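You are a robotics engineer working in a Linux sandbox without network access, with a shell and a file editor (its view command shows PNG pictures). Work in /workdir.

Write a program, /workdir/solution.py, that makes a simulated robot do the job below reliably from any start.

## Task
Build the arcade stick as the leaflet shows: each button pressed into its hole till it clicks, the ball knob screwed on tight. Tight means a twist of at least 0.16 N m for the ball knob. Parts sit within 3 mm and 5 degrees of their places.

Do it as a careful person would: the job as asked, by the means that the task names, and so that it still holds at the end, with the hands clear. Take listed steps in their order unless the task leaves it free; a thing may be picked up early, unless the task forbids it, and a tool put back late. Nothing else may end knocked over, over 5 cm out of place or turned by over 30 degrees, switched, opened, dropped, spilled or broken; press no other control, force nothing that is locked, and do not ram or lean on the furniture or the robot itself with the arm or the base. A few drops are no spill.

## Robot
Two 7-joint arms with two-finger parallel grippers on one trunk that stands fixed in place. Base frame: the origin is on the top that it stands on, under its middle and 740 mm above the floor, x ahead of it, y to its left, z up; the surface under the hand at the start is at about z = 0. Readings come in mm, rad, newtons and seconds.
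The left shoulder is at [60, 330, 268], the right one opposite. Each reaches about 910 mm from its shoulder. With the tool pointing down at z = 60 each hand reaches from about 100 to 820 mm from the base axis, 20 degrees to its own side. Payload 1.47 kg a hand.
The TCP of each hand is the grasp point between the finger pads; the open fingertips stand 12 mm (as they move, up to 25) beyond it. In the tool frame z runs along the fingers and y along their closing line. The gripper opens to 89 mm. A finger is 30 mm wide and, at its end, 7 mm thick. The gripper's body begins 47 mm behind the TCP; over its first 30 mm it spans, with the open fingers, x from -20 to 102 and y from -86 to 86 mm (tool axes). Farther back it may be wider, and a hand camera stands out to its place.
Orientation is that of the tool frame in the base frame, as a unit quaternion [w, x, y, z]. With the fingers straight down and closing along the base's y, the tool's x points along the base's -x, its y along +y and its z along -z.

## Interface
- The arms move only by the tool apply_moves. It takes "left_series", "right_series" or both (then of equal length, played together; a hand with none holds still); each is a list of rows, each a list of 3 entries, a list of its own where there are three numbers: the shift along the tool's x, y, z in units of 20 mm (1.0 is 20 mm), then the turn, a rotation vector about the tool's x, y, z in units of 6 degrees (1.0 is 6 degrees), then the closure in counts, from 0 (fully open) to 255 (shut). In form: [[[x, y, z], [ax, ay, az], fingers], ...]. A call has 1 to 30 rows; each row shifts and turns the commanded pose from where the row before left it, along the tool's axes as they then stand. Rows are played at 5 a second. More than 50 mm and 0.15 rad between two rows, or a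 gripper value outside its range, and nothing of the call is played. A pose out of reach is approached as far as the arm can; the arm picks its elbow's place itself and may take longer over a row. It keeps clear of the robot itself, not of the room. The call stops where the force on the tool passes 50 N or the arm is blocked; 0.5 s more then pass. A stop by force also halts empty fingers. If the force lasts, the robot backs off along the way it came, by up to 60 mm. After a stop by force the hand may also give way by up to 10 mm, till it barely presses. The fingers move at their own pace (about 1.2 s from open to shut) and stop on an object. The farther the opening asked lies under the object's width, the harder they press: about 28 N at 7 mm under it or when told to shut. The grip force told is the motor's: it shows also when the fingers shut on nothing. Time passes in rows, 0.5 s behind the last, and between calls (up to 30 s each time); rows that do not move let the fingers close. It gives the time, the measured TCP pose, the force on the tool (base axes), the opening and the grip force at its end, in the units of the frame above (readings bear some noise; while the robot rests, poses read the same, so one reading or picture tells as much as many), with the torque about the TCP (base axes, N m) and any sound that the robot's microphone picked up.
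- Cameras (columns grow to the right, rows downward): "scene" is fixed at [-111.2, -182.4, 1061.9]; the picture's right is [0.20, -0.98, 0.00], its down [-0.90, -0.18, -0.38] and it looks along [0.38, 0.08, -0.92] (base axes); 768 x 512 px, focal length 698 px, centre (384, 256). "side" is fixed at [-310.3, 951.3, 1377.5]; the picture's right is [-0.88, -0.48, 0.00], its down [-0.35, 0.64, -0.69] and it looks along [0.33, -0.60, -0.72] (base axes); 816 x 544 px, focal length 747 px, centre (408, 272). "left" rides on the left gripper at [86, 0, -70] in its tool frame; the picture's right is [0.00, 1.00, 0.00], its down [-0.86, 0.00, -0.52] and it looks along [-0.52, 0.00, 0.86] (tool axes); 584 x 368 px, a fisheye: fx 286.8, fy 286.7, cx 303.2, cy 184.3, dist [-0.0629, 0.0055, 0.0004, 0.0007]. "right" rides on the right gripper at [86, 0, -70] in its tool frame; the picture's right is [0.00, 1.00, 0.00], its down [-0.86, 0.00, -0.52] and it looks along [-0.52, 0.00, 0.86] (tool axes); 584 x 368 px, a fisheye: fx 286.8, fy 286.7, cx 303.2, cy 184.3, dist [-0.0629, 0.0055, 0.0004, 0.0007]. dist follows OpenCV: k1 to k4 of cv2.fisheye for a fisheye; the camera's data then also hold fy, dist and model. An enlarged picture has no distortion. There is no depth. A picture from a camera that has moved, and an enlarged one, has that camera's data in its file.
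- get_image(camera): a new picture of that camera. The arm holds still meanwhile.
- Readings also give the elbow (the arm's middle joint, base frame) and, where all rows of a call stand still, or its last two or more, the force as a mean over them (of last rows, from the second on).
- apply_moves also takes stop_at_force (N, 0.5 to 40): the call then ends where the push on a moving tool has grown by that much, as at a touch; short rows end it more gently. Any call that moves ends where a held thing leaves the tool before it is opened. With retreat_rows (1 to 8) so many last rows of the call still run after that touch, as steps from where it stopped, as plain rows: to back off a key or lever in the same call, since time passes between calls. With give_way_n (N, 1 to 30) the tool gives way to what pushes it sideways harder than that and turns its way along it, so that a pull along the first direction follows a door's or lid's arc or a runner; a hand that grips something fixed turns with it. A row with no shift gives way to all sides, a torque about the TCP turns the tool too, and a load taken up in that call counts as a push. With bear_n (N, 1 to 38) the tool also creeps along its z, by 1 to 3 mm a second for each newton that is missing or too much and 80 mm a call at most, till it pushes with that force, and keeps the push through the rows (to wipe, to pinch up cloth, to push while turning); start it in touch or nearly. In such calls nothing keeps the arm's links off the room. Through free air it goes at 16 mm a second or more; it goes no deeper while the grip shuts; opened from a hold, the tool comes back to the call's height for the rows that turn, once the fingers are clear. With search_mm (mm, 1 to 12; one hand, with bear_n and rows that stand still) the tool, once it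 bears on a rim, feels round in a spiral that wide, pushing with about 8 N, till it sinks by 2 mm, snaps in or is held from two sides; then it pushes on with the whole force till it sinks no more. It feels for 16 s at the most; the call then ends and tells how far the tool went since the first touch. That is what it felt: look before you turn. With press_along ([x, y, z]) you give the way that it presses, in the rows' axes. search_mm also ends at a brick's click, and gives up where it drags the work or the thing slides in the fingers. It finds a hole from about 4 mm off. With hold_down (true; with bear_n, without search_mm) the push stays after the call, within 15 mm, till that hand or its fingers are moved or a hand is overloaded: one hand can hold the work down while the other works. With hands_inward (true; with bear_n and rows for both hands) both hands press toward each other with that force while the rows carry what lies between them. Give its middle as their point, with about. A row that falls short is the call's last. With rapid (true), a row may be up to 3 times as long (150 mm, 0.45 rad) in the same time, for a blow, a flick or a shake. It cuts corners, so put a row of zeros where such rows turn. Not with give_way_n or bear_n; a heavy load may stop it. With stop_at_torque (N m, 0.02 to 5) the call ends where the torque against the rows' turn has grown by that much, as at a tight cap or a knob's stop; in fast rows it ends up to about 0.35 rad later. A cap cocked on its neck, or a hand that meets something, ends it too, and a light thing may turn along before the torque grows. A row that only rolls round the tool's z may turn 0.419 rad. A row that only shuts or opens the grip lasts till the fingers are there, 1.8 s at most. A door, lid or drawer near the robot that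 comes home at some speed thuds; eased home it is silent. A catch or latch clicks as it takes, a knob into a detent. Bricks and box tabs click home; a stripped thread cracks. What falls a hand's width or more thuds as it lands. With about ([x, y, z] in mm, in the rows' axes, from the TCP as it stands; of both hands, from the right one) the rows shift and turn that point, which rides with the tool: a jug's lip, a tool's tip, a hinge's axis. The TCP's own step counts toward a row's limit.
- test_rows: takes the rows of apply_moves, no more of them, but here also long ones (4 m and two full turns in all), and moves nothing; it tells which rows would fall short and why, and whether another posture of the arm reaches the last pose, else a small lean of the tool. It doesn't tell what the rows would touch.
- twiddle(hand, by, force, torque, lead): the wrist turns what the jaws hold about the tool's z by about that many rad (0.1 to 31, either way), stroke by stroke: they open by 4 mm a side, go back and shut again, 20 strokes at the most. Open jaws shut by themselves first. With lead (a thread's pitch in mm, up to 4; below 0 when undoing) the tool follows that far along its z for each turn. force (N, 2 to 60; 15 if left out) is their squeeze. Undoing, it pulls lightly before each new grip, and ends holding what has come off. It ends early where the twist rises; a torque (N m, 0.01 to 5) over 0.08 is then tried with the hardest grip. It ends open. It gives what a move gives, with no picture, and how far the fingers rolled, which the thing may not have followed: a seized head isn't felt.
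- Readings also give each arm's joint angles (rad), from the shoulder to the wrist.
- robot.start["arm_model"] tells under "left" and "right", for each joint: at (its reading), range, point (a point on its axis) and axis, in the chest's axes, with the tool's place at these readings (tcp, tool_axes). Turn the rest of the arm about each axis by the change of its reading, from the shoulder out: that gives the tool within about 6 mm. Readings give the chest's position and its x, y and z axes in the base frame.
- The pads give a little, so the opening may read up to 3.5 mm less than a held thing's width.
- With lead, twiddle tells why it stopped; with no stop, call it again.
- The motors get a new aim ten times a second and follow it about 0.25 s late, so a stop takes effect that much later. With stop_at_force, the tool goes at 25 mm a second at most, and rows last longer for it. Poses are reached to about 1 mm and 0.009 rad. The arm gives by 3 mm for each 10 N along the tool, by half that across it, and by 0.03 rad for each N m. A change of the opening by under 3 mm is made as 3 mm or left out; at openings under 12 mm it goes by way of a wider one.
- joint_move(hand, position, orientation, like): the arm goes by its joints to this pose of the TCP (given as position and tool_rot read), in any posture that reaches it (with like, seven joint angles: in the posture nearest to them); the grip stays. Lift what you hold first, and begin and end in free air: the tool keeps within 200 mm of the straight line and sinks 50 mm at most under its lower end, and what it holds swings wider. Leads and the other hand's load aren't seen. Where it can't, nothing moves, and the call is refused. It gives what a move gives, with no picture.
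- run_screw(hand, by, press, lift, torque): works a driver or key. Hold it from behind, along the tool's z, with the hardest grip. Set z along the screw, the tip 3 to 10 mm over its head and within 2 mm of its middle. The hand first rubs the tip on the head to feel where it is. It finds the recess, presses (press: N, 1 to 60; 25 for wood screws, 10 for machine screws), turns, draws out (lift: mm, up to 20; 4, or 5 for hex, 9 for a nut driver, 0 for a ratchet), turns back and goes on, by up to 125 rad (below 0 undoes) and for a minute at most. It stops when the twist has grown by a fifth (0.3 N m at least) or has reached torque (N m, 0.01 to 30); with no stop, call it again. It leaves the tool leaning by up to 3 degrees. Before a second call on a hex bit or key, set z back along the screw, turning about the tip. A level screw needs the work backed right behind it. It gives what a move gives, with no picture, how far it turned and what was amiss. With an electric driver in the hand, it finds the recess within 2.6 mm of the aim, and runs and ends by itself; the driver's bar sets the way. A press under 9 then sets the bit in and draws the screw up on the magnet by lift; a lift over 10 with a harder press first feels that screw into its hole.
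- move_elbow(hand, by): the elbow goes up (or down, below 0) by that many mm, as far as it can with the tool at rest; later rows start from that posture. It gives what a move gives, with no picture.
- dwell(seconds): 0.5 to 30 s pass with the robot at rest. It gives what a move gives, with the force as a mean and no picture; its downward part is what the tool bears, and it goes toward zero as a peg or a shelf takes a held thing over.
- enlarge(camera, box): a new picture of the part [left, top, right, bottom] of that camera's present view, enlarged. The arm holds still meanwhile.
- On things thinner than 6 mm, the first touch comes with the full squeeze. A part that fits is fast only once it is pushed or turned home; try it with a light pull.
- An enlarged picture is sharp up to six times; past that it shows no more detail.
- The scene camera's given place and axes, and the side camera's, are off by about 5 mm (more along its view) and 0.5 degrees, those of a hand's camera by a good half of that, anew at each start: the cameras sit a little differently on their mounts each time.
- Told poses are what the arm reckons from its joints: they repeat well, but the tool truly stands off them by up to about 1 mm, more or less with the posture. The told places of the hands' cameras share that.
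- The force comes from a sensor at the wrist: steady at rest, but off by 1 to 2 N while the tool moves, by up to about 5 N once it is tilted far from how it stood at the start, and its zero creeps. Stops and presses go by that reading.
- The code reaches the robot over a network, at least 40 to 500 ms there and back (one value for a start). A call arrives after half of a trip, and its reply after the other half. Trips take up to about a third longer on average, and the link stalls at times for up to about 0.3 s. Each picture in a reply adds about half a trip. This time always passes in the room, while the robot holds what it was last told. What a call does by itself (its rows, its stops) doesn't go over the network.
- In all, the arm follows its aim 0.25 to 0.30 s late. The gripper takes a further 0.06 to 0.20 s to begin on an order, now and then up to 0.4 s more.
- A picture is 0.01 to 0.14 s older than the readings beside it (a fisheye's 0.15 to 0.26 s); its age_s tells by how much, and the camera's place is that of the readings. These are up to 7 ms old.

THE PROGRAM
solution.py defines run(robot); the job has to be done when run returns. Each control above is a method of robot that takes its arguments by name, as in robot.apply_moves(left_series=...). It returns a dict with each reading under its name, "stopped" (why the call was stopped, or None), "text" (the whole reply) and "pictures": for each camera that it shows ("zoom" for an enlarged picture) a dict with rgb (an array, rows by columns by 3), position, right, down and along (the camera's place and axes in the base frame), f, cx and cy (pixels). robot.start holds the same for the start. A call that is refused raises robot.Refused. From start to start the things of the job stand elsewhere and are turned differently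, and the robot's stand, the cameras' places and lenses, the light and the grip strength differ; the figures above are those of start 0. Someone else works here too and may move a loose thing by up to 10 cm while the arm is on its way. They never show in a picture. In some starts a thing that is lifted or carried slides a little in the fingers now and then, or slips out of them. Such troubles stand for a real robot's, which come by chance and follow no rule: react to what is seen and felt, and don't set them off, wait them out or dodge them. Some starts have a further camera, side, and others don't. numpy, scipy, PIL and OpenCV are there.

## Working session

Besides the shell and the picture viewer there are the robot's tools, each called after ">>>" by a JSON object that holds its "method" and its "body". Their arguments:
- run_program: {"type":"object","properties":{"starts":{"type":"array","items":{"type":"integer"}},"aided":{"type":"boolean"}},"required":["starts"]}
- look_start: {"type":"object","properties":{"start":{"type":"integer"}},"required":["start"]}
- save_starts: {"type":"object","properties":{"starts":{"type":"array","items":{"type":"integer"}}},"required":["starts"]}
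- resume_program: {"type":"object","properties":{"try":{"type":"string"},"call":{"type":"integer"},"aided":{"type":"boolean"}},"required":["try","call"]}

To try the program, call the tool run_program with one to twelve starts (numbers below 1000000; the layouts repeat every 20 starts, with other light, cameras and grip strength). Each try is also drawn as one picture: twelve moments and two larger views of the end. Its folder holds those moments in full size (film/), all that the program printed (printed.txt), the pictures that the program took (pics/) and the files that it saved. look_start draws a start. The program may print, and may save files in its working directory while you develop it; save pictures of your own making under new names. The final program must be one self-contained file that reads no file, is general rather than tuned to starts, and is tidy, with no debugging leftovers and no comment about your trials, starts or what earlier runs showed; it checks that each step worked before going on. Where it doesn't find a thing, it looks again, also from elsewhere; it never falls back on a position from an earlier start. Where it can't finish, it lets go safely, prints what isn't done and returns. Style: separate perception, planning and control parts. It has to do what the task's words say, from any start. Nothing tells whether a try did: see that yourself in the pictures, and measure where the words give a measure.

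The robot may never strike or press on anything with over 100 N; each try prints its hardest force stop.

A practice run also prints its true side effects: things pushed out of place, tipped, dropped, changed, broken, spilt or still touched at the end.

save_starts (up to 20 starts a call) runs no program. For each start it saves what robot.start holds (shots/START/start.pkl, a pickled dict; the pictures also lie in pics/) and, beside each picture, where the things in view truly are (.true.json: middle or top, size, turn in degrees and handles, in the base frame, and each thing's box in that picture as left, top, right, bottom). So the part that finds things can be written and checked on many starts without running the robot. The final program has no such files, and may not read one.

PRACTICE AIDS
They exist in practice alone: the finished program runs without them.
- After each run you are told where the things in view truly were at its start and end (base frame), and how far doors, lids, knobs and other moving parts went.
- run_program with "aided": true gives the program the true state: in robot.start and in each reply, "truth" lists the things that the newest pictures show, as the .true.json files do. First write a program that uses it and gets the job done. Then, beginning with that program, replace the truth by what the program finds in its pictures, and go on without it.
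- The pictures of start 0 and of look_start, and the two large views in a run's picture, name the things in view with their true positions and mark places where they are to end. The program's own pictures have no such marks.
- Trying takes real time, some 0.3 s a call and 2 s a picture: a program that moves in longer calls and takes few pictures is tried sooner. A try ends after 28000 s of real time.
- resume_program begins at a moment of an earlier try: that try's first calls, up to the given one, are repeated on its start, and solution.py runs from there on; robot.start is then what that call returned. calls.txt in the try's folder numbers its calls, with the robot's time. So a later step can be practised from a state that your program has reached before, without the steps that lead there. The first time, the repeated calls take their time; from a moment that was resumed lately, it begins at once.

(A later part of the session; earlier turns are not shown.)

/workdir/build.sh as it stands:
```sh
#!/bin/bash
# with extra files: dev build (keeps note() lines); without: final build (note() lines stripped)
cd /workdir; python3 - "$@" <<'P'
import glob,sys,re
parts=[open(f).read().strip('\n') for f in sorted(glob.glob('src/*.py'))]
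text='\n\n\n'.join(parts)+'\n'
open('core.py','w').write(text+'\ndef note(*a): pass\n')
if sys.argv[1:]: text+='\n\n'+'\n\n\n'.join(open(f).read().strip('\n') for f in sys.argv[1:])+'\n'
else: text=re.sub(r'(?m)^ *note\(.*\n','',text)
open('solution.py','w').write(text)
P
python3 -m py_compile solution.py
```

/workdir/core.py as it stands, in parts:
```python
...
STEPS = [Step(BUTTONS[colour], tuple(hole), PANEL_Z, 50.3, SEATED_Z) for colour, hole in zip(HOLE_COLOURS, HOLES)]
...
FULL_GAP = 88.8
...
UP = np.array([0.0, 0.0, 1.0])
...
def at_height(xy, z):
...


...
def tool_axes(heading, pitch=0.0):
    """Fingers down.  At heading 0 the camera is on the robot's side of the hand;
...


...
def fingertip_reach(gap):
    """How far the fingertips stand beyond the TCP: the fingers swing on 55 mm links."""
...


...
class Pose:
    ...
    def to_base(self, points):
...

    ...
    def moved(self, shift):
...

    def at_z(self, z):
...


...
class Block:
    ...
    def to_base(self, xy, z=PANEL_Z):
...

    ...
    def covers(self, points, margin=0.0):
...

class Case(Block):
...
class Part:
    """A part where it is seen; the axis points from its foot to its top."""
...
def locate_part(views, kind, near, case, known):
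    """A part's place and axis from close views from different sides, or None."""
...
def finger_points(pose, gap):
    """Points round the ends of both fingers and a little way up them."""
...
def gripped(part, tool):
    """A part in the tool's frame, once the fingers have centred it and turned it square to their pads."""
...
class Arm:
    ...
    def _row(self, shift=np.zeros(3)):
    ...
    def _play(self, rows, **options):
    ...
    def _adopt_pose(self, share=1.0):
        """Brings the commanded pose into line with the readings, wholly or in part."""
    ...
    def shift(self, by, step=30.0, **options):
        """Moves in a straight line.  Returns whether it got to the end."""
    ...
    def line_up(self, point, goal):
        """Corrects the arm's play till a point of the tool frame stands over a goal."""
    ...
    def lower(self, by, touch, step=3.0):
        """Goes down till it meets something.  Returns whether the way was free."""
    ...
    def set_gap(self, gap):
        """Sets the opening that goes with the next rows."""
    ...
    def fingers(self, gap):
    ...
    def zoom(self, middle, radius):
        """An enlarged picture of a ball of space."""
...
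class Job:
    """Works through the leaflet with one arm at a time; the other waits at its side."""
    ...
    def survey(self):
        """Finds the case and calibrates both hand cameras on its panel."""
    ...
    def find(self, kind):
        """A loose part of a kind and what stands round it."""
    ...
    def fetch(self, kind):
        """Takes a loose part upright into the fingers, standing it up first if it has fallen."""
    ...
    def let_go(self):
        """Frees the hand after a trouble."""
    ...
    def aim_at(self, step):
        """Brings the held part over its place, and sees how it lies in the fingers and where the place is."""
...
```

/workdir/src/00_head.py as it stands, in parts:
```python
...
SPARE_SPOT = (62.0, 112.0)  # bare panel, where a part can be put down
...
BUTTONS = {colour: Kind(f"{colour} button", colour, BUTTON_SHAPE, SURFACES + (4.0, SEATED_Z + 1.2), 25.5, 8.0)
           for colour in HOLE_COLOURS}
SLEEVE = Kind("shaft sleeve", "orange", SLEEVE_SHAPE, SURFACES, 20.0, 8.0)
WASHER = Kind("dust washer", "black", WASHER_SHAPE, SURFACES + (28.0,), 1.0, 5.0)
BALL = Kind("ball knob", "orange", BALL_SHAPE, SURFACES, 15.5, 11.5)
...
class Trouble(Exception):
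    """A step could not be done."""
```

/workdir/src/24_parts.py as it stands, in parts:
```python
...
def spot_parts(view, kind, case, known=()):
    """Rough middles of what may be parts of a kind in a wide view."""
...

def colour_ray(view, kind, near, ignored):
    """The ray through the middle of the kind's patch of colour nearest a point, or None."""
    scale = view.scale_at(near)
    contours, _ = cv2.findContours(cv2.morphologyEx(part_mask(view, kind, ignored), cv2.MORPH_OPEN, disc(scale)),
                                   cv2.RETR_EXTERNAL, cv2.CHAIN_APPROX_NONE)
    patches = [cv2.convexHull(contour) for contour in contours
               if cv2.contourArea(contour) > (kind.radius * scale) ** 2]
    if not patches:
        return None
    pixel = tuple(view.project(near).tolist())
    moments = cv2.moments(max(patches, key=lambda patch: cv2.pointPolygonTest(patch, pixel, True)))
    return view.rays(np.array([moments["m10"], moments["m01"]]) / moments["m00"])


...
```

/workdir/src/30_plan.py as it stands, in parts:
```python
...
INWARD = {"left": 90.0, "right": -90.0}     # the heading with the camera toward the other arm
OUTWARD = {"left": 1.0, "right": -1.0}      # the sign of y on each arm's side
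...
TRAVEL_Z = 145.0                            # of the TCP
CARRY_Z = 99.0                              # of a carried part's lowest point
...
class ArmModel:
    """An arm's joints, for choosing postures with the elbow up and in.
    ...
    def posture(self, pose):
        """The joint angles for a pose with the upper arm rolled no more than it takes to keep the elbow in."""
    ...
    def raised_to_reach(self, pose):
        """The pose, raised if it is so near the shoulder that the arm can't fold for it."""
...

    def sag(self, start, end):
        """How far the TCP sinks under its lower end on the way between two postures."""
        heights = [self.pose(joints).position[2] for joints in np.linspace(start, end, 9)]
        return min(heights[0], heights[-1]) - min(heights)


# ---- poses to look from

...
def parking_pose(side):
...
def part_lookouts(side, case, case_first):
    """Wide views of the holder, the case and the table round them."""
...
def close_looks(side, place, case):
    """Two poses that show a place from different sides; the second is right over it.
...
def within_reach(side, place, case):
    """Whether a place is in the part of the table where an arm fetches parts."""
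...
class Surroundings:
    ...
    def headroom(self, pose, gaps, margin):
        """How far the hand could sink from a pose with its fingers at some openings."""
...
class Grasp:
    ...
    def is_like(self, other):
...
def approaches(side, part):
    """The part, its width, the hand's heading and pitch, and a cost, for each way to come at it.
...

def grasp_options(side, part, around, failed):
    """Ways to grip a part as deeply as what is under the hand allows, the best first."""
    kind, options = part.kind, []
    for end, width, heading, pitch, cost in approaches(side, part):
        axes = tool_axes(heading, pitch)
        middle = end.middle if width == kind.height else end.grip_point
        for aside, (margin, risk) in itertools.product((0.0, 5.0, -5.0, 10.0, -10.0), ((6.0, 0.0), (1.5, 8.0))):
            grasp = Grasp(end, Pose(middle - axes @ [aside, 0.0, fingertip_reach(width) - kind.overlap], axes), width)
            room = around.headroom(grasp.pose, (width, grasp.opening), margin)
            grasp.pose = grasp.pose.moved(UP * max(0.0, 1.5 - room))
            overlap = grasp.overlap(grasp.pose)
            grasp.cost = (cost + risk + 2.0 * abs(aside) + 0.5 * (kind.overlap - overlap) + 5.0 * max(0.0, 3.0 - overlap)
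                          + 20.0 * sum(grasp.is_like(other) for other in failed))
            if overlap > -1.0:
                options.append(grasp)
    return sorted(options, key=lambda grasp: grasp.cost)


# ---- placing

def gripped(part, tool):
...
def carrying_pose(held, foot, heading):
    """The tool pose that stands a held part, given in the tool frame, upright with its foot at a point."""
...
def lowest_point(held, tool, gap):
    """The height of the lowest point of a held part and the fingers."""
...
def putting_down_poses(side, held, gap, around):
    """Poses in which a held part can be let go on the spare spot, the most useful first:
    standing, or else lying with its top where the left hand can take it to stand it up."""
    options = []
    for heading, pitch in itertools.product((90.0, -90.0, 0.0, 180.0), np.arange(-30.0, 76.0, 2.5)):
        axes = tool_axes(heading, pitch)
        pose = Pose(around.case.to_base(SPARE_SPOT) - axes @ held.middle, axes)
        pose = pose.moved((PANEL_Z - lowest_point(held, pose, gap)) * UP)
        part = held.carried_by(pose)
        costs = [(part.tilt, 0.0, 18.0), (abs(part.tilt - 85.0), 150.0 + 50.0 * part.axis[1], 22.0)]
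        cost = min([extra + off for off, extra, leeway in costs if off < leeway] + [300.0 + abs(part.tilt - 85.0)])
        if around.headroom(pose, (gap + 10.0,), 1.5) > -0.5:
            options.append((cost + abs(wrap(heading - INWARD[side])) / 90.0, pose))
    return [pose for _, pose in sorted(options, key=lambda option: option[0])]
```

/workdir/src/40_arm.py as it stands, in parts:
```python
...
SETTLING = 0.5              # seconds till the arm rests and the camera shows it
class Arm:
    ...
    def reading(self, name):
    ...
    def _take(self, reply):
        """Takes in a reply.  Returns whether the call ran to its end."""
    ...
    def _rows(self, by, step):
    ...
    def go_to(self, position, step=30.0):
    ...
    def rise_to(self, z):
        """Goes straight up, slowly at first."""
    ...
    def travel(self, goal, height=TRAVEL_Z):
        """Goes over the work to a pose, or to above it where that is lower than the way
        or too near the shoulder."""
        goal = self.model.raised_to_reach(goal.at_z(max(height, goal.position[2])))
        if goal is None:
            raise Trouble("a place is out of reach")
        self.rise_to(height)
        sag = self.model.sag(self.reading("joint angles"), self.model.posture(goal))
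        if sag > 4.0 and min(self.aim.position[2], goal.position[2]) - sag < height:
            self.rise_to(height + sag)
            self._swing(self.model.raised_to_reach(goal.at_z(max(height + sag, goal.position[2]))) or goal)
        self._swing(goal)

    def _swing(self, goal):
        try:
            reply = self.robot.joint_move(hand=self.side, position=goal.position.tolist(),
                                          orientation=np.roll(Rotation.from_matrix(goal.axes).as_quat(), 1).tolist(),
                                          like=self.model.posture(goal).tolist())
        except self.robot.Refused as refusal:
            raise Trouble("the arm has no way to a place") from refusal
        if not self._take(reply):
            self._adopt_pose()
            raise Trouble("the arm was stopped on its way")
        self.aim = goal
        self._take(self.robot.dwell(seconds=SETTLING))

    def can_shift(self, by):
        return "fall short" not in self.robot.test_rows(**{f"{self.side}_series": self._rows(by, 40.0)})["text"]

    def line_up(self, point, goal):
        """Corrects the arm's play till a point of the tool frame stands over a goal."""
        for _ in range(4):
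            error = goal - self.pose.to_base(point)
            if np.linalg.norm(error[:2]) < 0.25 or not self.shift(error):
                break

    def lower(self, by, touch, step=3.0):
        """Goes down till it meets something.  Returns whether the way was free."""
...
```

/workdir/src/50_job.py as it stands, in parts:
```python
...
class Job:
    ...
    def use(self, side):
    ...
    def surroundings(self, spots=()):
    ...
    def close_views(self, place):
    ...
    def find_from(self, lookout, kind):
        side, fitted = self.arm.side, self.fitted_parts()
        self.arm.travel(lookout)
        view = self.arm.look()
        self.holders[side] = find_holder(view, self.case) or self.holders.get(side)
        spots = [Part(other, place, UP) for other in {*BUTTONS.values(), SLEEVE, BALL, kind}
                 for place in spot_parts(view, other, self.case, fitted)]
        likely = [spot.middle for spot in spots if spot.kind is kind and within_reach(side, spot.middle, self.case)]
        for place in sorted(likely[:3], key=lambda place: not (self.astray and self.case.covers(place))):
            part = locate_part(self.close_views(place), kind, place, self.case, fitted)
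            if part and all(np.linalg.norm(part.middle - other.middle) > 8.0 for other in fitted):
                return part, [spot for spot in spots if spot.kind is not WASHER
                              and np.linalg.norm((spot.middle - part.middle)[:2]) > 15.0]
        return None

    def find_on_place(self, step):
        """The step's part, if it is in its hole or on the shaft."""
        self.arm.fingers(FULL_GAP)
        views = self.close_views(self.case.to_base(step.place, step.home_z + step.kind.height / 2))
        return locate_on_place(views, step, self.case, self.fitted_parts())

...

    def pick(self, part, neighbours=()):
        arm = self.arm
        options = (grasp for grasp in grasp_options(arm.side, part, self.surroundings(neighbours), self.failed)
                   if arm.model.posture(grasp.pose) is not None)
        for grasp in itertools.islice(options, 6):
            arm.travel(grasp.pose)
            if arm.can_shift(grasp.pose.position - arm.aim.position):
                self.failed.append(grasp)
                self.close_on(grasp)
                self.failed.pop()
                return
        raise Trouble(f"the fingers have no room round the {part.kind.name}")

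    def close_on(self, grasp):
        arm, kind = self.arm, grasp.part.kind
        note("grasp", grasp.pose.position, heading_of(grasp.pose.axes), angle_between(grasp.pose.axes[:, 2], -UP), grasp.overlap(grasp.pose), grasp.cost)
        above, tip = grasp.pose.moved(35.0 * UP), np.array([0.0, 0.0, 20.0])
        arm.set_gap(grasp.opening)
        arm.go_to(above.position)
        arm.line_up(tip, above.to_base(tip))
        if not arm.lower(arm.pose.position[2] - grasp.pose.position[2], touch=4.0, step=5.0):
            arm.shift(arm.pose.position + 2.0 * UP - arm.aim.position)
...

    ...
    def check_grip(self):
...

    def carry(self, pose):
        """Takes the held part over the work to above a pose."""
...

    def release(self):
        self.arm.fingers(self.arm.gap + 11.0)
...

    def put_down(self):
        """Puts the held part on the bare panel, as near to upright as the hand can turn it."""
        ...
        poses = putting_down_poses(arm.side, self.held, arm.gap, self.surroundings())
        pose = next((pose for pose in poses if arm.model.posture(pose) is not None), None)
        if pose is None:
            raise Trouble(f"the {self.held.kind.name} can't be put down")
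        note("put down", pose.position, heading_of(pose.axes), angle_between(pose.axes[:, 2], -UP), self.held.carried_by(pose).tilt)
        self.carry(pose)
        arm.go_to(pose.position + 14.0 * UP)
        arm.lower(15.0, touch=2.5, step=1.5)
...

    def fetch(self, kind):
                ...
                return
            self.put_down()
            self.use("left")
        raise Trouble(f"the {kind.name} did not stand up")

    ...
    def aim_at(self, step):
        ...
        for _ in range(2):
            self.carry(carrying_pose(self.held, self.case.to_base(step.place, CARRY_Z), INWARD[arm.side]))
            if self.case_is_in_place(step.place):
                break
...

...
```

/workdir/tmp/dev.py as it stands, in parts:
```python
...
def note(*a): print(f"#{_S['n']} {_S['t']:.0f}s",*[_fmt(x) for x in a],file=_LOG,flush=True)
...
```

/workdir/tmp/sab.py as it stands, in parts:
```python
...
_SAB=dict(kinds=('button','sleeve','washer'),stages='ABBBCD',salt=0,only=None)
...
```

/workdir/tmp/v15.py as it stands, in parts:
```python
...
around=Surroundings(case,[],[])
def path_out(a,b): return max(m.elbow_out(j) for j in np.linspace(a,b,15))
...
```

>>> {"method": "run_program", "body": {"starts": [15,0], "aided": true}}

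```text
start 15: the program ran to its end; ended at 1530 s after 1116 calls; force stops 0; side effects: none; picture: runs/025_start15/film.png
truly, at the start (base frame, mm): shaft sleeve middle [337.0, 396.0, 33.0], turned -90.0 degrees; dust washer middle [337.0, 332.0, 29.0], turned -90.0 degrees; green arcade button middle [215.0, 391.0, 20.0], turned -90.0 degrees; red arcade button middle [215.0, 329.0, 20.0], turned -90.0 degrees; yellow arcade button middle [273.0, 391.0, 20.0], turned -90.0 degrees; blue arcade button middle [273.0, 329.0, 20.0], turned -90.0 degrees; yellow arcade button middle [223.0, -101.0, 20.0], turned -91.0 degrees; blue arcade button middle [230.0, -271.0, 16.0], turned -22.0 degrees; red arcade button middle [281.0, -102.0, 20.0], turned -91.0 degrees; green arcade button middle [290.0, -251.0, 16.0], turned -158.0 degrees; ball knob middle [345.0, -134.0, 37.0], turned -91.0 degrees; sleeve holder middle [277.0, 360.0, 16.0], turned -90.0 degrees; teal t-shirt middle [530.0, 234.0, 46.0], its own corners (two of the hem, then the upper outer ends) [[629.0, 191.0, 2.0], [597.0, 210.0, 2.0], [627.0, 273.0, 31.0], [626.0, 260.0, 4.0]], the middle of its top edge [472.0, 255.0, 79.0], 13% lying open; arcade stick case middle [282.0, 110.0, 45.0], turned -90.0 degrees; green lead middle [344.0, 620.0, 3.0]; green jack plug middle [217.0, 598.0, 7.0], turned -101.0 degrees
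truly, at the end (base frame, mm): shaft sleeve middle [320.0, 355.0, 27.0], turned -32.0 degrees; dust washer middle [337.0, 333.0, 29.0], turned -87.0 degrees; green arcade button middle [272.0, 34.0, 44.0], turned 94.0 degrees; red arcade button middle [297.0, 110.0, 44.0], turned -170.0 degrees; yellow arcade button middle [311.0, 73.0, 44.0], turned 144.0 degrees; blue arcade button middle [304.0, -5.0, 44.0], turned -122.0 degrees; yellow arcade button middle [272.0, 73.0, 44.0], turned -93.0 degrees; blue arcade button middle [265.0, -5.0, 44.0], turned 13.0 degrees; red arcade button middle [258.0, 110.0, 44.0], turned -125.0 degrees; green arcade button middle [344.0, 217.0, 68.0], turned -178.0 degrees; ball knob middle [345.0, -134.0, 37.0], turned -91.0 degrees; sleeve holder middle [277.0, 360.0, 16.0], turned -90.0 degrees; blue lead middle [344.0, -495.0, 3.0]; blue jack plug middle [217.0, -473.0, 7.0], turned 94.0 degrees; blue jack plug middle [217.0, -517.0, 7.0], turned -94.0 degrees; green jack plug middle [217.0, 598.0, 7.0], turned -101.0 degrees
gave up green button the arm has no way to a place
gave up shaft sleeve the fingers met something on the way down to the shaft sleeve
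Stopped: the fingers met something on the way down to the shaft sleeve
Not done: dust washer, ball knob

start 0: the program ran to its end; ended at 1989 s after 1248 calls; force stops 0; side effects: none; picture: runs/025_start0/film.png
truly, at the start (base frame, mm): shaft sleeve middle [337.0, 196.0, 33.0], turned -90.0 degrees; dust washer middle [337.0, 132.0, 29.0], turned -90.0 degrees; green arcade button middle [215.0, 191.0, 20.0], turned -90.0 degrees; red arcade button middle [215.0, 129.0, 20.0], turned -90.0 degrees; yellow arcade button middle [238.0, 247.0, 16.0], turned -34.0 degrees; blue arcade button middle [273.0, 129.0, 20.0], turned -90.0 degrees; yellow arcade button middle [215.0, -309.0, 20.0], turned -90.0 degrees; blue arcade button middle [284.0, -464.0, 16.0], turned 23.0 degrees; red arcade button middle [273.0, -309.0, 20.0], turned -90.0 degrees; green arcade button middle [226.0, -421.0, 16.0], turned 84.0 degrees; ball knob middle [337.0, -340.0, 37.0], turned -90.0 degrees; arcade stick leaflet middle [517.0, -357.0, 133.0], turned -91.0 degrees; teal t-shirt middle [530.0, 34.0, 46.0], its own corners (two of the hem, then the upper outer ends) [[629.0, -9.0, 2.0], [597.0, 10.0, 2.0], [627.0, 73.0, 31.0], [626.0, 60.0, 4.0]], the middle of its top edge [472.0, 55.0, 79.0], 13% lying open; sleeve holder middle [277.0, 160.0, 16.0], turned -90.0 degrees; ball holder middle [277.0, -340.0, 14.0], turned -90.0 degrees; arcade stick case middle [282.0, -90.0, 45.0], turned -90.0 degrees
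truly, at the end (base frame, mm): shaft sleeve middle [340.0, 170.0, 27.0], turned 179.0 degrees; dust washer middle [337.0, 132.0, 29.0], turned -90.0 degrees; green arcade button middle [311.0, -166.0, 44.0], turned -135.0 degrees; red arcade button middle [297.0, -90.0, 44.0], turned 44.0 degrees; yellow arcade button middle [272.0, -127.0, 44.0], turned -172.0 degrees; blue arcade button middle [273.0, 129.0, 20.0], turned -90.0 degrees; yellow arcade button middle [311.0, -127.0, 44.0], turned -17.0 degrees; blue arcade button middle [342.0, 29.0, 68.0], turned -2.0 degrees; red arcade button middle [258.0, -90.0, 44.0], turned -40.0 degrees; green arcade button middle [272.0, -166.0, 44.0], turned -171.0 degrees; ball knob middle [337.0, -340.0, 37.0], turned -90.0 degrees; green lead middle [344.0, 420.0, 3.0]; ball holder middle [277.0, -340.0, 14.0], turned -90.0 degrees; green jack plug middle [217.0, 398.0, 7.0], turned -101.0 degrees; green jack plug middle [217.0, 442.0, 7.0], turned -111.0 degrees; yellow lead middle [344.0, 490.0, 3.0]
gave up blue button the arm has no way to a place
gave up blue button the arm has no way to a place
gave up shaft sleeve the arm has no way to a place
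Stopped: the arm has no way to a place
Not done: dust washer, ball knob
```

```bash
cd /workdir; python3 tmp/odd.py '025_start15' | grep -v "match\|in hand\|on place" | cut -c1-165 | head -70
```

```text
== 025_start15
#73 95s SABOTAGE red button C 0.36 0 tcp [-19.41,-0.82] now (([-66.79,219.21],20.0,0),([-24.91,0.19],59.0,43))
#73 95s TROUBLE the red button slipped out
#100 132s put down [343.85,212.9,91.3] -90.0 35.0 1.22
#159 210s DONE red button
#208 277s SABOTAGE red button D 0.23 20 tcp [9.42,-3.62] now (([15.21,2.29],59.0,38),([-23.79,0.22],44.0,0))
#208 277s TROUBLE the red button slipped out
#237 316s put down [343.98,211.2,94.44] -90.0 30.0 0.39
#303 405s DONE red button
#329 440s   HEARD thud
#332 444s SABOTAGE yellow button A 0.45 0 tcp [-59.06,-212.08] now (([-8.66,281.16],20.0,0),([-58.15,-210.79],20.0,0))
#332 444s TROUBLE the yellow button slipped out
#392 521s DONE yellow button
#421 560s SABOTAGE yellow button D 0.41 10 tcp [28.22,-39.08] now (([30.12,-34.68],59.0,17),([-9.88,-36.69],44.0,0))
#421 560s TROUBLE the yellow button slipped out
#453 606s put down [343.92,223.35,97.38] 90.0 5.0 0.89
#516 693s DONE yellow button
#547 738s SABOTAGE green button C 0.55 20 tcp [-10.14,-78.6] now (([-9.04,-76.0],59.0,42),([7.89,-361.0],16.0,0))
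#547 738s TROUBLE the green button slipped out
#580 785s put down [344.0,233.13,94.08] 90.0 32.5 0.33
#638 866s DONE green button
#668 908s SABOTAGE green button B 0.67 10 tcp [22.19,-171.33] now (([-9.89,-75.92],44.0,0),([10.07,-254.93],36.0,180))
#668 908s TROUBLE the green button slipped out
#698 944s put down [343.84,197.42,75.03] -90.0 72.5 95.5
#728 991s   REFUSED joint_move it found no way there; nothing moved
#728 991s TROUBLE the arm has no way to a place
#749 1019s   REFUSED joint_move it found no way there; nothing moved
#749 1019s TROUBLE the arm has no way to a place
#770 1046s   REFUSED joint_move it found no way there; nothing moved
#770 1046s TROUBLE the arm has no way to a place
#770 1046s GAVE UP green button the arm has no way to a place
#800 1088s SABOTAGE blue button C 0.49 -10 tcp [-17.17,-109.16] now (([-8.97,219.14],20.0,0),([-17.17,-114.86],45.0,0))
#800 1088s TROUBLE the blue button slipped out
#823 1119s DONE blue button
#849 1156s   HEARD thud
#852 1160s SABOTAGE blue button B 0.16 10 tcp [-3.91,163.03] now (([51.0,169.1],28.0,73),([-17.17,-114.86],44.0,0))
#852 1160s TROUBLE the blue button slipped out
#881 1203s put down [344.04,236.7,85.62] 90.0 62.5 0.92
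#884 1208s   REFUSED joint_move it found no way there; nothing moved
#884 1208s TROUBLE the arm has no way to a place
#884 1208s put down [344.04,236.7,85.62] 90.0 62.5 0.92
#884 1208s   REFUSED joint_move it found no way there; nothing moved
#918 1266s put down [344.04,235.39,87.37] 90.0 55.0 0.17
#921 1272s   REFUSED joint_move it found no way there; nothing moved
#921 1272s TROUBLE the arm has no way to a place
#921 1272s put down [344.04,235.39,87.37] 90.0 55.0 0.17
#921 1272s   REFUSED joint_move it found no way there; nothing moved
#987 1370s DONE blue button
#1012 1404s   HEARD thud
#1015 1408s SABOTAGE shaft sleeve B 0.19 20 tcp [45.14,248.51] now (([38.14,245.21],27.0,90))
#1015 1408s TROUBLE the shaft sleeve slipped out
#1045 1446s TROUBLE the fingers met something on the way down to the shaft sleeve
#1074 1481s TROUBLE the fingers met something on the way down to the shaft sleeve
#1105 1521s TROUBLE the fingers met something on the way down to the shaft sleeve
#1105 1521s GAVE UP shaft sleeve the fingers met something on the way down to the shaft sleeve
```

```bash
cd /workdir; python3 tmp/odd.py '025_start0' | grep -v "match\|in hand\|on place" | cut -c1-165 | head -70
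```

```text
== 025_start0
#69 100s SABOTAGE red button C 0.17 -10 tcp [-22.84,2.75] now (([-67.33,218.68],20.0,0),([-24.44,-0.34],45.0,0))
#69 100s TROUBLE the red button slipped out
#92 133s DONE red button
#116 171s   HEARD thud
#119 175s SABOTAGE red button A 0.52 0 tcp [-66.24,216.78] now (([-69.33,220.68],26.0,44),([-24.44,-0.34],44.0,0))
#119 175s TROUBLE the red button slipped out
#149 222s put down [344.39,4.97,82.9] -90.0 30.0 84.02
#178 276s put down [344.39,37.88,81.79] 90.0 75.0 0.08
#242 372s DONE red button
#263 405s   HEARD thud
#266 409s SABOTAGE yellow button A 0.67 0 tcp [-43.79,334.36] now (([-109.11,348.99],16.0,180),([-66.5,-218.96],20.0,0))
#266 409s TROUBLE the yellow button slipped out
#296 458s put down [343.85,56.39,73.64] 90.0 72.5 85.55
#328 514s put down [343.85,37.78,81.94] 90.0 75.0 0.73
#395 614s DONE yellow button
#425 663s SABOTAGE yellow button C 0.32 20 tcp [28.32,-36.46] now (([-10.38,-37.91],44.0,0),([29.62,-35.85],60.0,47))
#425 663s TROUBLE the yellow button slipped out
#458 713s put down [344.59,7.51,91.26] -90.0 47.5 0.54
#521 809s DONE yellow button
#553 859s SABOTAGE green button D 0.6 10 tcp [-6.29,-77.84] now (([-67.64,280.62],20.0,0),([-12.39,-73.34],60.0,43))
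#553 859s TROUBLE the green button slipped out
#588 910s put down [344.52,9.57,92.27] -90.0 42.5 0.86
#648 1001s DONE green button
#691 1068s SABOTAGE green button B 0.83 0 tcp [12.41,-14.33] now (([-11.88,31.13],68.0,84),([-9.68,-75.87],44.0,0))
#691 1068s TROUBLE the green button slipped out
#722 1116s put down [344.03,2.66,82.23] -90.0 75.0 0.1
#789 1219s DONE green button
#817 1260s SABOTAGE blue button A 0.16 -10 tcp [3.16,-373.71] now (([-9.69,218.97],20.0,0),([-77.89,-408.12],16.0,180))
#817 1260s TROUBLE the blue button slipped out
#853 1311s put down [344.55,48.02,75.5] 90.0 72.5 95.52
#855 1314s   REFUSED joint_move it found no way there; nothing moved
#855 1314s TROUBLE the arm has no way to a place
#855 1314s put down [344.55,48.02,75.5] 90.0 72.5 95.52
#891 1383s put down [344.55,6.51,82.83] -90.0 75.0 0.86
#895 1389s   REFUSED joint_move it found no way there; nothing moved
#895 1389s TROUBLE the arm has no way to a place
#895 1389s put down [344.55,6.51,82.83] -90.0 75.0 0.86
#895 1389s   REFUSED joint_move it found no way there; nothing moved
#928 1451s put down [344.55,6.13,81.91] -90.0 75.0 0.09
#932 1457s   REFUSED joint_move it found no way there; nothing moved
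#932 1457s TROUBLE the arm has no way to a place
#932 1457s GAVE UP blue button the arm has no way to a place
#932 1457s put down [344.55,6.13,81.91] -90.0 75.0 0.09
#932 1457s   REFUSED joint_move it found no way there; nothing moved
#959 1514s put down [344.55,6.15,81.79] -90.0 75.0 0.58
#963 1520s   REFUSED joint_move it found no way there; nothing moved
#963 1520s TROUBLE the arm has no way to a place
#963 1520s put down [344.55,6.15,81.79] -90.0 75.0 0.58
#963 1520s   REFUSED joint_move it found no way there; nothing moved
#992 1575s put down [344.55,6.41,81.8] -90.0 75.0 0.15
#996 1581s   REFUSED joint_move it found no way there; nothing moved
#996 1581s TROUBLE the arm has no way to a place
#996 1581s put down [344.55,6.41,81.8] -90.0 75.0 0.15
#996 1581s   REFUSED joint_move it found no way there; nothing moved
#1029 1644s put down [344.55,6.5,81.91] -90.0 75.0 0.64
#1033 1650s   REFUSED joint_move it found no way there; nothing moved
#1033 1650s TROUBLE the arm has no way to a place
#1033 1650s put down [344.55,6.5,81.91] -90.0 75.0 0.64
#1033 1650s   REFUSED joint_move it found no way there; nothing moved
#1066 1710s put down [344.55,6.86,82.24] -90.0 72.5 1.17
#1070 1717s   REFUSED joint_move it found no way there; nothing moved
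#1070 1717s TROUBLE the arm has no way to a place
#1070 1717s GAVE UP blue button the arm has no way to a place
#1070 1717s put down [344.55,6.86,82.24] -90.0 72.5 1.17
#1070 1717s   REFUSED joint_move it found no way there; nothing moved
#1112 1788s SABOTAGE shaft sleeve A 0.31 10 tcp [53.73,285.45] now (([56.26,261.05],27.0,90))
#1112 1788s TROUBLE the shaft sleeve slipped out
#1142 1831s put down [344.55,41.26,77.53] 90.0 75.0 8.48
#1146 1837s   REFUSED joint_move it found no way there; nothing moved
```

```bash
cd /workdir; sed -n '850,862p;889,898p' runs/025_start0/calls.txt | cut -c1-330; echo; grep -A12 "^#698" runs/025_start15/log.txt | cut -c1-200; sed -n '724,730p' runs/025_start15/calls.txt | cut -c1-330
```

```text
850 1305.5 s apply_moves
851 1306.8 s apply_moves
852 1309.4 s apply_moves
853 1311.0 s apply_moves
854 1312.8 s apply_moves
855 1314.5 s apply_moves
856 1321.7 s joint_move
857 1322.9 s dwell
858 1324.5 s apply_moves
859 1327.6 s apply_moves
860 1329.0 s apply_moves
861 1330.5 s apply_moves
862 1332.1 s apply_moves
889 1379.1 s apply_moves
890 1381.7 s apply_moves
891 1383.2 s apply_moves
892 1385.0 s apply_moves
893 1386.4 s apply_moves
894 1388.0 s apply_moves
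895 1389.3 s apply_moves
896 1397.1 s apply_moves
897 1398.4 s apply_moves
898 1400.0 s apply_moves

#698 944s gripped 29.2 [-0.55,-0.3,-0.35] [-0.32,0.12,-0.44]
#698 944s put down [343.84,197.42,75.03] -90.0 72.5 95.5
#707 959s   touched at [-0.14,0.48,4.47]
#725 983s match green button 0.51 green button@[344.03,200.55,68.25]ax[-0.01,1.0,-0.07]
#728 991s   REFUSED joint_move it found no way there; nothing moved
#728 991s TROUBLE the arm has no way to a place
#737 1000s on place green button 0.26 [-0.4,2.4,-2.8]
#746 1010s match green button 0.51 green button@[344.37,200.85,68.28]ax[-0.03,1.0,-0.07]
#749 1019s   REFUSED joint_move it found no way there; nothing moved
#749 1019s TROUBLE the arm has no way to a place
#758 1028s on place green button 0.25 [-0.65,2.4,-2.8]
#767 1038s match green button 0.51 green button@[344.04,200.94,68.81]ax[-0.01,1.0,-0.07]
#770 1046s   REFUSED joint_move it found no way there; nothing moved
#770 1046s TROUBLE the arm has no way to a place
724 982.6 s dwell
725 982.7 s enlarge
726 989.9 s joint_move
727 991.0 s dwell
728 991.1 s test_rows
729 993.8 s joint_move
730 994.9 s dwell
```

```bash
cd /workdir; python3 - <<'E'
def sub(p,a,b):
    s=open(p).read(); assert s.count(a)==1,(p,a,s.count(a)); open(p,'w').write(s.replace(a,b))
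def between(p,a,b,new):
    s=open(p).read(); i=s.index(a); j=s.index(b,i) if b else len(s); open(p,'w').write(s[:i]+new+s[j:])
sub('src/00_head.py','''    """A step could not be done."""''','''    """A step could not be done."""


class NoWay(Trouble):
    """The arm can't get to a pose."""''')
between('src/30_plan.py','    def sag(self','# ---- poses to look from','''    def way(self, start, goal, sag, splits=2):
        """Poses that lead from some joint angles to a goal with the TCP sinking by no more than a sag."""
        poses = [self.pose(joints) for joints in np.linspace(start, self.posture(goal), 9)]
        heights = np.array([pose.position[2] for pose in poses])
        if splits and heights[[0, -1]].min() - heights.min() > sag:
            middle = self.raised_to_reach(poses[4].at_z(heights[[0, -1]].mean()))
            if middle:
                return self.way(start, middle, sag, splits - 1) + self.way(self.posture(middle), goal, sag, splits - 1)
        return [goal]


''')
between('src/40_arm.py','        if goal is None:','    def _swing','''        if goal is None:
            raise NoWay("a place is out of reach")
        self.rise_to(height)
        spare = min(self.aim.position[2], goal.position[2], height + 30.0) - height
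        for pose in self.model.way(self.reading("joint angles"), goal, spare + 5.0):
            self._swing(pose)
        self._take(self.robot.dwell(seconds=SETTLING))

''')
sub('src/40_arm.py','''raise Trouble("the arm has no way to a place")''','''raise NoWay("the arm has no way to a place")''')
sub('src/40_arm.py','''        self.aim = goal
        self._take(self.robot.dwell(seconds=SETTLING))

    def can_shift(self, by):
        return "fall short" not in self.robot.test_rows(**{f"{self.side}_series": self._rows(by, 40.0)})["text"]
''','''        self.aim = goal

    def hover(self, goal, height=TRAVEL_Z):
        """Travels to above a pose.  Returns whether it got there and can go straight down to it."""
        if self.model.posture(goal) is None:
            return False
        try:
            self.travel(goal, height)
        except NoWay:
            return False
        rows = self._rows(goal.position - self.aim.position, 40.0)
        note("hover", self.robot.test_rows(**{f"{self.side}_series": rows})["text"][:200].replace(chr(10), " "))
        return "fall short" not in self.robot.test_rows(**{f"{self.side}_series": rows})["text"]
''')
between('src/30_plan.py','def grasp_options','# ---- placing','''def grasp_options(side, part, around, failed):
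    """For each approach, the grasp that goes as deep as what is under the hand allows; the best first."""
    kind, options = part.kind, []
    for end, width, heading, pitch, cost in approaches(side, part):
        axes, grasps = tool_axes(heading, pitch), []
        middle = end.middle if width == kind.height else end.grip_point
        for aside, (margin, risk) in itertools.product((0.0, 5.0, -5.0, 10.0, -10.0), ((6.0, 0.0), (1.5, 8.0))):
            grasp = Grasp(end, Pose(middle - axes @ [aside, 0.0, fingertip_reach(width) - kind.overlap], axes), width)
            room = around.headroom(grasp.pose, (width, grasp.opening), margin)
            grasp.pose = grasp.pose.moved(UP * max(0.0, 1.5 - room))
            overlap = grasp.overlap(grasp.pose)
            grasp.cost = (cost + risk + 2.0 * abs(aside) + 0.5 * (kind.overlap - overlap) + 5.0 * max(0.0, 3.0 - overlap)
                          + 20.0 * sum(grasp.is_like(other) for other in failed))
            if overlap > -1.0:
                grasps.append(grasp)
        options += sorted(grasps, key=lambda grasp: grasp.cost)[:1]
    return sorted(options, key=lambda grasp: grasp.cost)


''')
sub('src/30_plan.py','''standing, or else lying with its top where the left hand can take it to stand it up."""''','''standing, or else lying the way in which the hand can take it again to stand it up."""''')
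sub('src/30_plan.py','150.0 + 50.0 * part.axis[1], 22.0)]','150.0 + 50.0 * OUTWARD[side] * part.axis[1], 22.0)]')
between('src/50_job.py','    def pick(self','    def close_on','''    def pick(self, part, neighbours=()):
        options = grasp_options(self.arm.side, part, self.surroundings(neighbours), self.failed)
        grasp = next((grasp for grasp in options if self.arm.hover(grasp.pose)), None)
        if grasp is None:
            raise Trouble(f"the fingers have no room round the {part.kind.name}")
        self.failed.append(grasp)
        self.close_on(grasp)
        self.failed.pop()

''')
between('src/50_job.py','    def carry(self','    def release','''    def carrying_height(self, pose):
        """The height at which the TCP takes the held part over the work to a pose."""
        return CARRY_Z + max(tool.position[2] - lowest_point(self.held, tool, self.arm.gap)
                             for tool in (pose, self.arm.pose))

''')
sub('src/50_job.py','''if arm.model.posture(pose) is not None), None)
        if pose is None:''','''if arm.hover(pose, self.carrying_height(pose))), None)
        self.check_grip()
        if pose is None:''')
sub('src/50_job.py','''        self.carry(pose)
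        arm.go_to(pose.position + 14.0''','''        arm.go_to(pose.position + 14.0''')
sub('src/50_job.py','''            self.carry(carrying_pose(self.held, self.case.to_base(step.place, CARRY_Z), INWARD[arm.side]))
''','''            pose = carrying_pose(self.held, self.case.to_base(step.place, CARRY_Z), INWARD[arm.side])
            arm.travel(pose, self.carrying_height(pose))
            self.check_grip()
''')
sub('src/50_job.py','''            self.put_down()
            self.use("left")
''','''            self.put_down()
''')
between('src/50_job.py','        spots = [Part(other','    def find_on_place','''        spots = [Part(other, place, UP) for other in (*BUTTONS.values(), SLEEVE, WASHER, BALL)
                 for place in spot_parts(view, other, self.case, fitted)]
        likely = [spot.middle for spot in spots if spot.kind is kind and within_reach(side, spot.middle, self.case)]
        for place in sorted(likely[:3], key=lambda place: not (self.astray and self.case.covers(place))):
            try:
                part = locate_part(self.close_views(place), kind, place, self.case, fitted)
            except NoWay:
                continue
            if part and all(np.linalg.norm(part.middle - other.middle) > 8.0 for other in fitted):
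                return part, neighbours_of(part, spots, self.case)
        return None

''')
sub('src/24_parts.py','def colour_ray(','''def neighbours_of(part, spots, case):
    """The other spots that fingers have to mind.  Of dark rings only the clearest counts, if it is beside the case."""
    rings = [spot for spot in spots if spot.kind is WASHER][:1]
    others = [spot for spot in spots if spot.kind is not WASHER] + [ring for ring in rings if not case.covers(ring.middle, 8.0)]
    return [spot for spot in others if np.linalg.norm((spot.middle - part.middle)[:2]) > 15.0]


def colour_ray(''')
E
cat > tmp/s1.py <<'E'
_SAB.update(only=('sleeve','washer','ball'),kinds=('sleeve','washer'),stages='ABBB')
ATTEMPTS=4
E
./build.sh tmp/dev.py tmp/sab.py tmp/s1.py; cat >> tmp/v15.py <<'E'
for side in('left','right'):
  m=ArmModel(s,side)
  for cy in(-90,110):
    case=Case(np.array([282.,cy]),0.)
    P=[parking_pose(side),*part_lookouts(side,case,False),*close_looks(side,case.to_base([-67,280*OUTWARD[side]],26),case)]
    P+=[Pose(case.to_base(SPARE_SPOT,145),tool_axes(h,p)) for h in (90,-90,0,180) for p in (-20,0,75)]
    R=[r for r in (m.raised_to_reach(p) for p in P) if r]
    worst=0;n=[];eo=0
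    for a,b in itertools.permutations(R,2):
        w=[a]+m.way(m.posture(a),b,5.); n.append(len(w)-1); J=[m.posture(p) for p in w]
        for j,k in zip(J,J[1:]):
            h=[m.pose(x).position[2] for x in np.linspace(j,k,9)]; worst=max(worst,min(h[0],h[-1])-min(h)); eo=max(eo,path_out(j,k))
    print(side,cy,len(R),len(P),np.bincount(n),round(worst,1),round(eo))
E
python3 tmp/v15.py | tail -4
```

```text
left -90 19 19 [  0 256  10  66  10] 9.8 95
left 110 18 19 [  0 250  22  30   4] 5.2 62
right -90 19 19 [  0 260  12  50  20] 11.7 60
right 110 17 19 [  0 234   6  30   2] 18.2 98
```

```bash
cd /workdir; cat > tmp/e20.py <<'E'
def _tf(job,width):
    arm=job.arm
    free=arm.lower(8.0,touch=3.0,step=0.6); note(' floor',free,arm.pose.position,arm.aim.position,arm.gap,arm.force,arm.reply['stopped'],'tipz',finger_points(arm.pose,arm.gap)[:,2].min())
    arm.shift((fingertip_reach(width)-fingertip_reach(arm.gap)+_X['up'])*UP+arm.pose.position-arm.aim.position); note(' raised',arm.pose.position,arm.force)
Job.touch_floor=_tf
_X={'up':.1}
def _build(job):
    job.survey()
    job.fetch(WASHER)
    for up in (.1,.1,-.5,-1.,-2.):
        _X['up']=up
        if job.held: job.put_down()
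        try:
            job.fetch(WASHER); note('OK',up,job.held); job.aim_at(STEPS[9]); note('seen',job.held)
        except Trouble as t: note('TROUBLE',up,t); job.let_go()
        job.failed=[]
Job.build=_build
E
./build.sh tmp/dev.py tmp/e20.py
```

```text
(no output)
```

>>> {"method": "run_program", "body": {"starts": [0], "aided": true}}

```text
start 0: the program ran to its end; ended at 348 s after 230 calls; force stops 0; side effects: none; picture: runs/026_start0/film.png
truly, at the start (base frame, mm): shaft sleeve middle [337.0, 196.0, 33.0], turned -90.0 degrees; dust washer middle [337.0, 132.0, 29.0], turned -90.0 degrees; green arcade button middle [215.0, 191.0, 20.0], turned -90.0 degrees; red arcade button middle [215.0, 129.0, 20.0], turned -90.0 degrees; yellow arcade button middle [238.0, 247.0, 16.0], turned -34.0 degrees; blue arcade button middle [273.0, 129.0, 20.0], turned -90.0 degrees; yellow arcade button middle [215.0, -309.0, 20.0], turned -90.0 degrees; blue arcade button middle [284.0, -464.0, 16.0], turned 23.0 degrees; red arcade button middle [273.0, -309.0, 20.0], turned -90.0 degrees; green arcade button middle [226.0, -421.0, 16.0], turned 84.0 degrees; ball knob middle [337.0, -340.0, 37.0], turned -90.0 degrees; arcade stick leaflet middle [517.0, -357.0, 133.0], turned -91.0 degrees; teal t-shirt middle [530.0, 34.0, 46.0], its own corners (two of the hem, then the upper outer ends) [[629.0, -9.0, 2.0], [597.0, 10.0, 2.0], [627.0, 73.0, 31.0], [626.0, 60.0, 4.0]], the middle of its top edge [472.0, 55.0, 79.0], 13% lying open; sleeve holder middle [277.0, 160.0, 16.0], turned -90.0 degrees; ball holder middle [277.0, -340.0, 14.0], turned -90.0 degrees; arcade stick case middle [282.0, -90.0, 45.0], turned -90.0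 degrees
truly, at the end (base frame, mm): shaft sleeve middle [337.0, 196.0, 33.0], turned -90.0 degrees; dust washer middle [358.0, 21.0, 53.0], turned -90.0 degrees; green arcade button middle [215.0, 191.0, 20.0], turned -90.0 degrees; red arcade button middle [215.0, 129.0, 20.0], turned -90.0 degrees; yellow arcade button middle [238.0, 247.0, 16.0], turned -34.0 degrees; blue arcade button middle [273.0, 129.0, 20.0], turned -90.0 degrees; yellow arcade button middle [215.0, -309.0, 20.0], turned -90.0 degrees; blue arcade button middle [284.0, -464.0, 16.0], turned 23.0 degrees; red arcade button middle [273.0, -309.0, 20.0], turned -90.0 degrees; green arcade button middle [226.0, -421.0, 16.0], turned 84.0 degrees; ball knob middle [337.0, -340.0, 37.0], turned -90.0 degrees; green lead middle [344.0, 420.0, 3.0]; ball holder middle [277.0, -340.0, 14.0], turned -90.0 degrees; green jack plug middle [217.0, 398.0, 7.0], turned -101.0 degrees; green jack plug middle [217.0, 442.0, 7.0], turned -111.0 degrees; arcade stick leaflet middle [517.0, -357.0, 133.0], turned -91.0 degrees
Not done: red button, red button, yellow button, yellow button, green button, green button, blue button, blue button, shaft sleeve, dust washer, ball knob
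```

```bash
cd /workdir; cut -c1-230 runs/026_start0/log.txt | grep -v "calib\|refined\|hover" | head -70
```

```text
#52 75s washer 0.93 1.0
#52 75s match dust washer 0.4 dust washer@[338.18,-341.5,31.67]ax[-0.25,0.73,0.63]
#61 90s washer 0.54 0.6
#61 90s washer 0.43 0.51
#61 90s match dust washer 0.0 None
#78 120s match dust washer 0.57 dust washer@[336.78,131.53,28.0]ax[0.0,0.0,1.0]
#82 124s grasp [336.78,131.53,47.78] 90.0 0.0 5.0 0.0
#89 136s gripped 36.0 [0.62,-0.53,-0.18] [-0.01,0.08,0.26]
#95 143s put down [344.31,21.45,75.94] 90.0 0.0 0.24
#97 148s   touched at [0.29,-0.45,0.56]
#110 166s match dust washer 0.68 dust washer@[344.58,21.78,52.0]ax[0.0,0.0,1.0]
#114 170s grasp [344.58,21.78,77.28] 90.0 0.0 -0.5 20.25
#121 183s  floor False [344.6,21.4,74.4] [344.62,21.4,74.25] 50.9 [-0.1,0.0,0.5] stopped in row 9 (left hand): the force on the tool changed by as much as was asked; the commanded pose now lies on the row's line, as far along as t
#122 184s  raised [344.2,21.7,76.6] [-0.2,0.01,-0.18]
#123 186s gripped 0.0 [0.02,-0.58,1.02] [-0.74,0.17,3.33]
#123 186s TROUBLE 0.1 the fingers missed the dust washer
#136 205s match dust washer 0.63 dust washer@[347.63,21.83,52.0]ax[0.0,0.0,1.0]
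#140 210s grasp [347.63,21.83,77.28] 90.0 0.0 -0.5 20.25
#147 222s  floor False [347.8,21.5,74.5] [347.82,21.5,74.35] 50.9 [-0.1,0.0,0.5] stopped in row 7 (left hand): the force on the tool changed by as much as was asked; the commanded pose now lies on the row's line, as far along as t
#148 224s  raised [347.6,21.6,76.5] [-0.04,-0.17,-0.06]
#149 226s gripped 0.0 [0.07,-1.13,0.92] [-1.16,0.04,3.97]
#149 226s TROUBLE 0.1 the fingers missed the dust washer
#162 244s match dust washer 0.64 dust washer@[352.33,21.28,52.0]ax[0.0,0.0,1.0]
#166 249s grasp [352.33,21.28,77.28] 90.0 0.0 -0.5 20.25
#171 259s  floor False [351.9,21.6,74.5] [351.93,21.58,74.35] 50.9 [-0.2,0.1,0.5] stopped in row 9 (left hand): the force on the tool changed by as much as was asked; the commanded pose now lies on the row's line, as far along as 
#172 261s  raised [352.1,21.7,75.2] [-0.02,0.02,-0.07]
#173 263s gripped 0.0 [-0.43,-0.48,1.12] [-0.9,-0.1,4.18]
#173 263s TROUBLE -0.5 the fingers missed the dust washer
#186 281s match dust washer 0.65 dust washer@[355.03,20.83,52.0]ax[0.0,0.0,1.0]
#190 285s grasp [355.03,20.83,77.28] 90.0 0.0 -0.5 20.25
#197 298s  floor False [354.9,20.6,74.6] [354.9,20.6,74.48] 50.4 [0.0,0.0,0.4] stopped in row 6 (left hand): the force on the tool changed by as much as was asked; the commanded pose now lies on the row's line, as far along as the
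#198 299s  raised [354.9,20.6,75.6] [-0.12,-0.11,0.02]
#199 301s gripped 0.0 [0.37,-0.73,0.92] [-1.36,-0.04,5.34]
#199 301s TROUBLE -1.0 the fingers missed the dust washer
#212 319s match dust washer 0.64 dust washer@[355.48,21.08,52.0]ax[0.0,0.0,1.0]
#216 323s grasp [355.48,21.08,77.28] 90.0 0.0 -0.5 20.25
#223 336s  floor False [356.2,21.2,74.3] [356.21,21.17,74.12] 50.9 [-0.1,0.2,0.6] stopped in row 9 (left hand): the force on the tool changed by as much as was asked; the commanded pose now lies on the row's line, as far along as 
#224 337s  raised [356.3,21.2,74.3] [-0.25,0.19,0.27]
#225 339s gripped 0.0 [1.12,-0.88,0.82] [-1.31,0.83,6.59]
#225 339s TROUBLE -2.0 the fingers missed the dust washer
```

```bash
cd /workdir; cat > tmp/e21.py <<'E'
def _washer(job):
    r=job.arm.robot.get_image(camera='scene'); 
    T=[t for t in r['truth'] if 'washer' in t['name']]
    return (np.array(T[0]['centre'],float),T[0]['tilt']) if T else (None,None)
def _build(job):
    job.survey(); job.use('left')
    job.fetch(WASHER); arm=job.arm
    for mode,pitch,val in (('bear',0,10.),('bear',0,25.),('plain',20,0.),('plain',-20,0.),('part',0,35.),('bear',30,8.),('plain',8,0.),('part',20,35.),('plain',45,0.)):
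        if job.held: job.put_down()
        job.astray=True
        part,_=job.find(WASHER); note('washer',part)
        axes=tool_axes(180.,pitch); arm.fingers(44.)
        low=np.array([0. if not pitch else -np.sign(pitch)*13.,0.,fingertip_reach(44.)])
        pose=Pose(at_height(part.middle,52.)-axes@low,axes)
        try:
            arm.travel(pose); arm.go_to(pose.position+12*UP); arm.line_up(low,at_height(part.middle,64.)); arm.lower(16.,touch=3.,step=1.)
            note(mode,pitch,val,'touch',finger_points(arm.pose,arm.gap)[:,2].min(),arm.pose.to_base(low),arm.gap)
            if pitch==0 and val==10.:
                o=job.arms['right']; ax=tool_axes(-90.,60.); o.travel(Pose(at_height(part.middle,125.)+[0,-110,0],ax)); o._take(o.robot.dwell(seconds=.5)); o.zoom(part.middle,45.); o.travel(parking_pose('right')); arm._take(arm.robot.dwell(seconds=.5))
            if mode=='bear':
                arm._play([arm._row()]*3,bear_n=val); note(' bearing',arm.force,arm.pose.position); arm.set_gap(0.); arm._play([arm._row()]*8,bear_n=val); arm._adopt_pose()
            else: arm.fingers(val)
            note(' closed',arm.gap,arm.force,arm.pose.position,arm.reading('finger_force'))
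            arm.rise_to(145.); note(' lifted',arm.gap,arm.reading('finger_force'),_washer(job))
            if arm.gap>30 and arm.reading('finger_force')>5:
                arm.fingers(0.); job.held=gripped(part,pose)
        except Trouble as t: note('TROUBLE',t)
        if not job.held: arm.fingers(FULL_GAP)
Job.build=_build
E
./build.sh tmp/dev.py tmp/e21.py
```

```text
(no output)
```

>>> {"method": "run_program", "body": {"starts": [0], "aided": true}}

```text
start 0: the program ran to its end; ended at 502 s after 309 calls; force stops 0; side effects: none; picture: runs/027_start0/film.png
truly, at the start (base frame, mm): shaft sleeve middle [337.0, 196.0, 33.0], turned -90.0 degrees; dust washer middle [337.0, 132.0, 29.0], turned -90.0 degrees; green arcade button middle [215.0, 191.0, 20.0], turned -90.0 degrees; red arcade button middle [215.0, 129.0, 20.0], turned -90.0 degrees; yellow arcade button middle [238.0, 247.0, 16.0], turned -34.0 degrees; blue arcade button middle [273.0, 129.0, 20.0], turned -90.0 degrees; yellow arcade button middle [215.0, -309.0, 20.0], turned -90.0 degrees; blue arcade button middle [284.0, -464.0, 16.0], turned 23.0 degrees; red arcade button middle [273.0, -309.0, 20.0], turned -90.0 degrees; green arcade button middle [226.0, -421.0, 16.0], turned 84.0 degrees; ball knob middle [337.0, -340.0, 37.0], turned -90.0 degrees; arcade stick leaflet middle [517.0, -357.0, 133.0], turned -91.0 degrees; teal t-shirt middle [530.0, 34.0, 46.0], its own corners (two of the hem, then the upper outer ends) [[629.0, -9.0, 2.0], [597.0, 10.0, 2.0], [627.0, 73.0, 31.0], [626.0, 60.0, 4.0]], the middle of its top edge [472.0, 55.0, 79.0], 13% lying open; sleeve holder middle [277.0, 160.0, 16.0], turned -90.0 degrees; ball holder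 middle [277.0, -340.0, 14.0], turned -90.0 degrees; arcade stick case middle [282.0, -90.0, 45.0], turned -90.0 degrees
truly, at the end (base frame, mm): shaft sleeve middle [337.0, 196.0, 33.0], turned -90.0 degrees; dust washer middle [345.0, 23.0, 53.0], turned 88.0 degrees; green arcade button middle [215.0, 191.0, 20.0], turned -90.0 degrees; red arcade button middle [215.0, 129.0, 20.0], turned -90.0 degrees; yellow arcade button middle [238.0, 247.0, 16.0], turned -34.0 degrees; blue arcade button middle [273.0, 129.0, 20.0], turned -90.0 degrees; yellow arcade button middle [215.0, -309.0, 20.0], turned -90.0 degrees; blue arcade button middle [284.0, -464.0, 16.0], turned 23.0 degrees; red arcade button middle [273.0, -309.0, 20.0], turned -90.0 degrees; green arcade button middle [226.0, -421.0, 16.0], turned 84.0 degrees; ball knob middle [337.0, -340.0, 37.0], turned -90.0 degrees; green lead middle [344.0, 420.0, 3.0]; ball holder middle [277.0, -340.0, 14.0], turned -90.0 degrees; green jack plug middle [217.0, 398.0, 7.0], turned -101.0 degrees; green jack plug middle [217.0, 442.0, 7.0], turned -111.0 degrees; arcade stick leaflet middle [517.0, -357.0, 133.0], turned -91.0 degrees
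Not done: red button, red button, yellow button, yellow button, green button, green button, blue button, blue button, shaft sleeve, dust washer, ball knob
```

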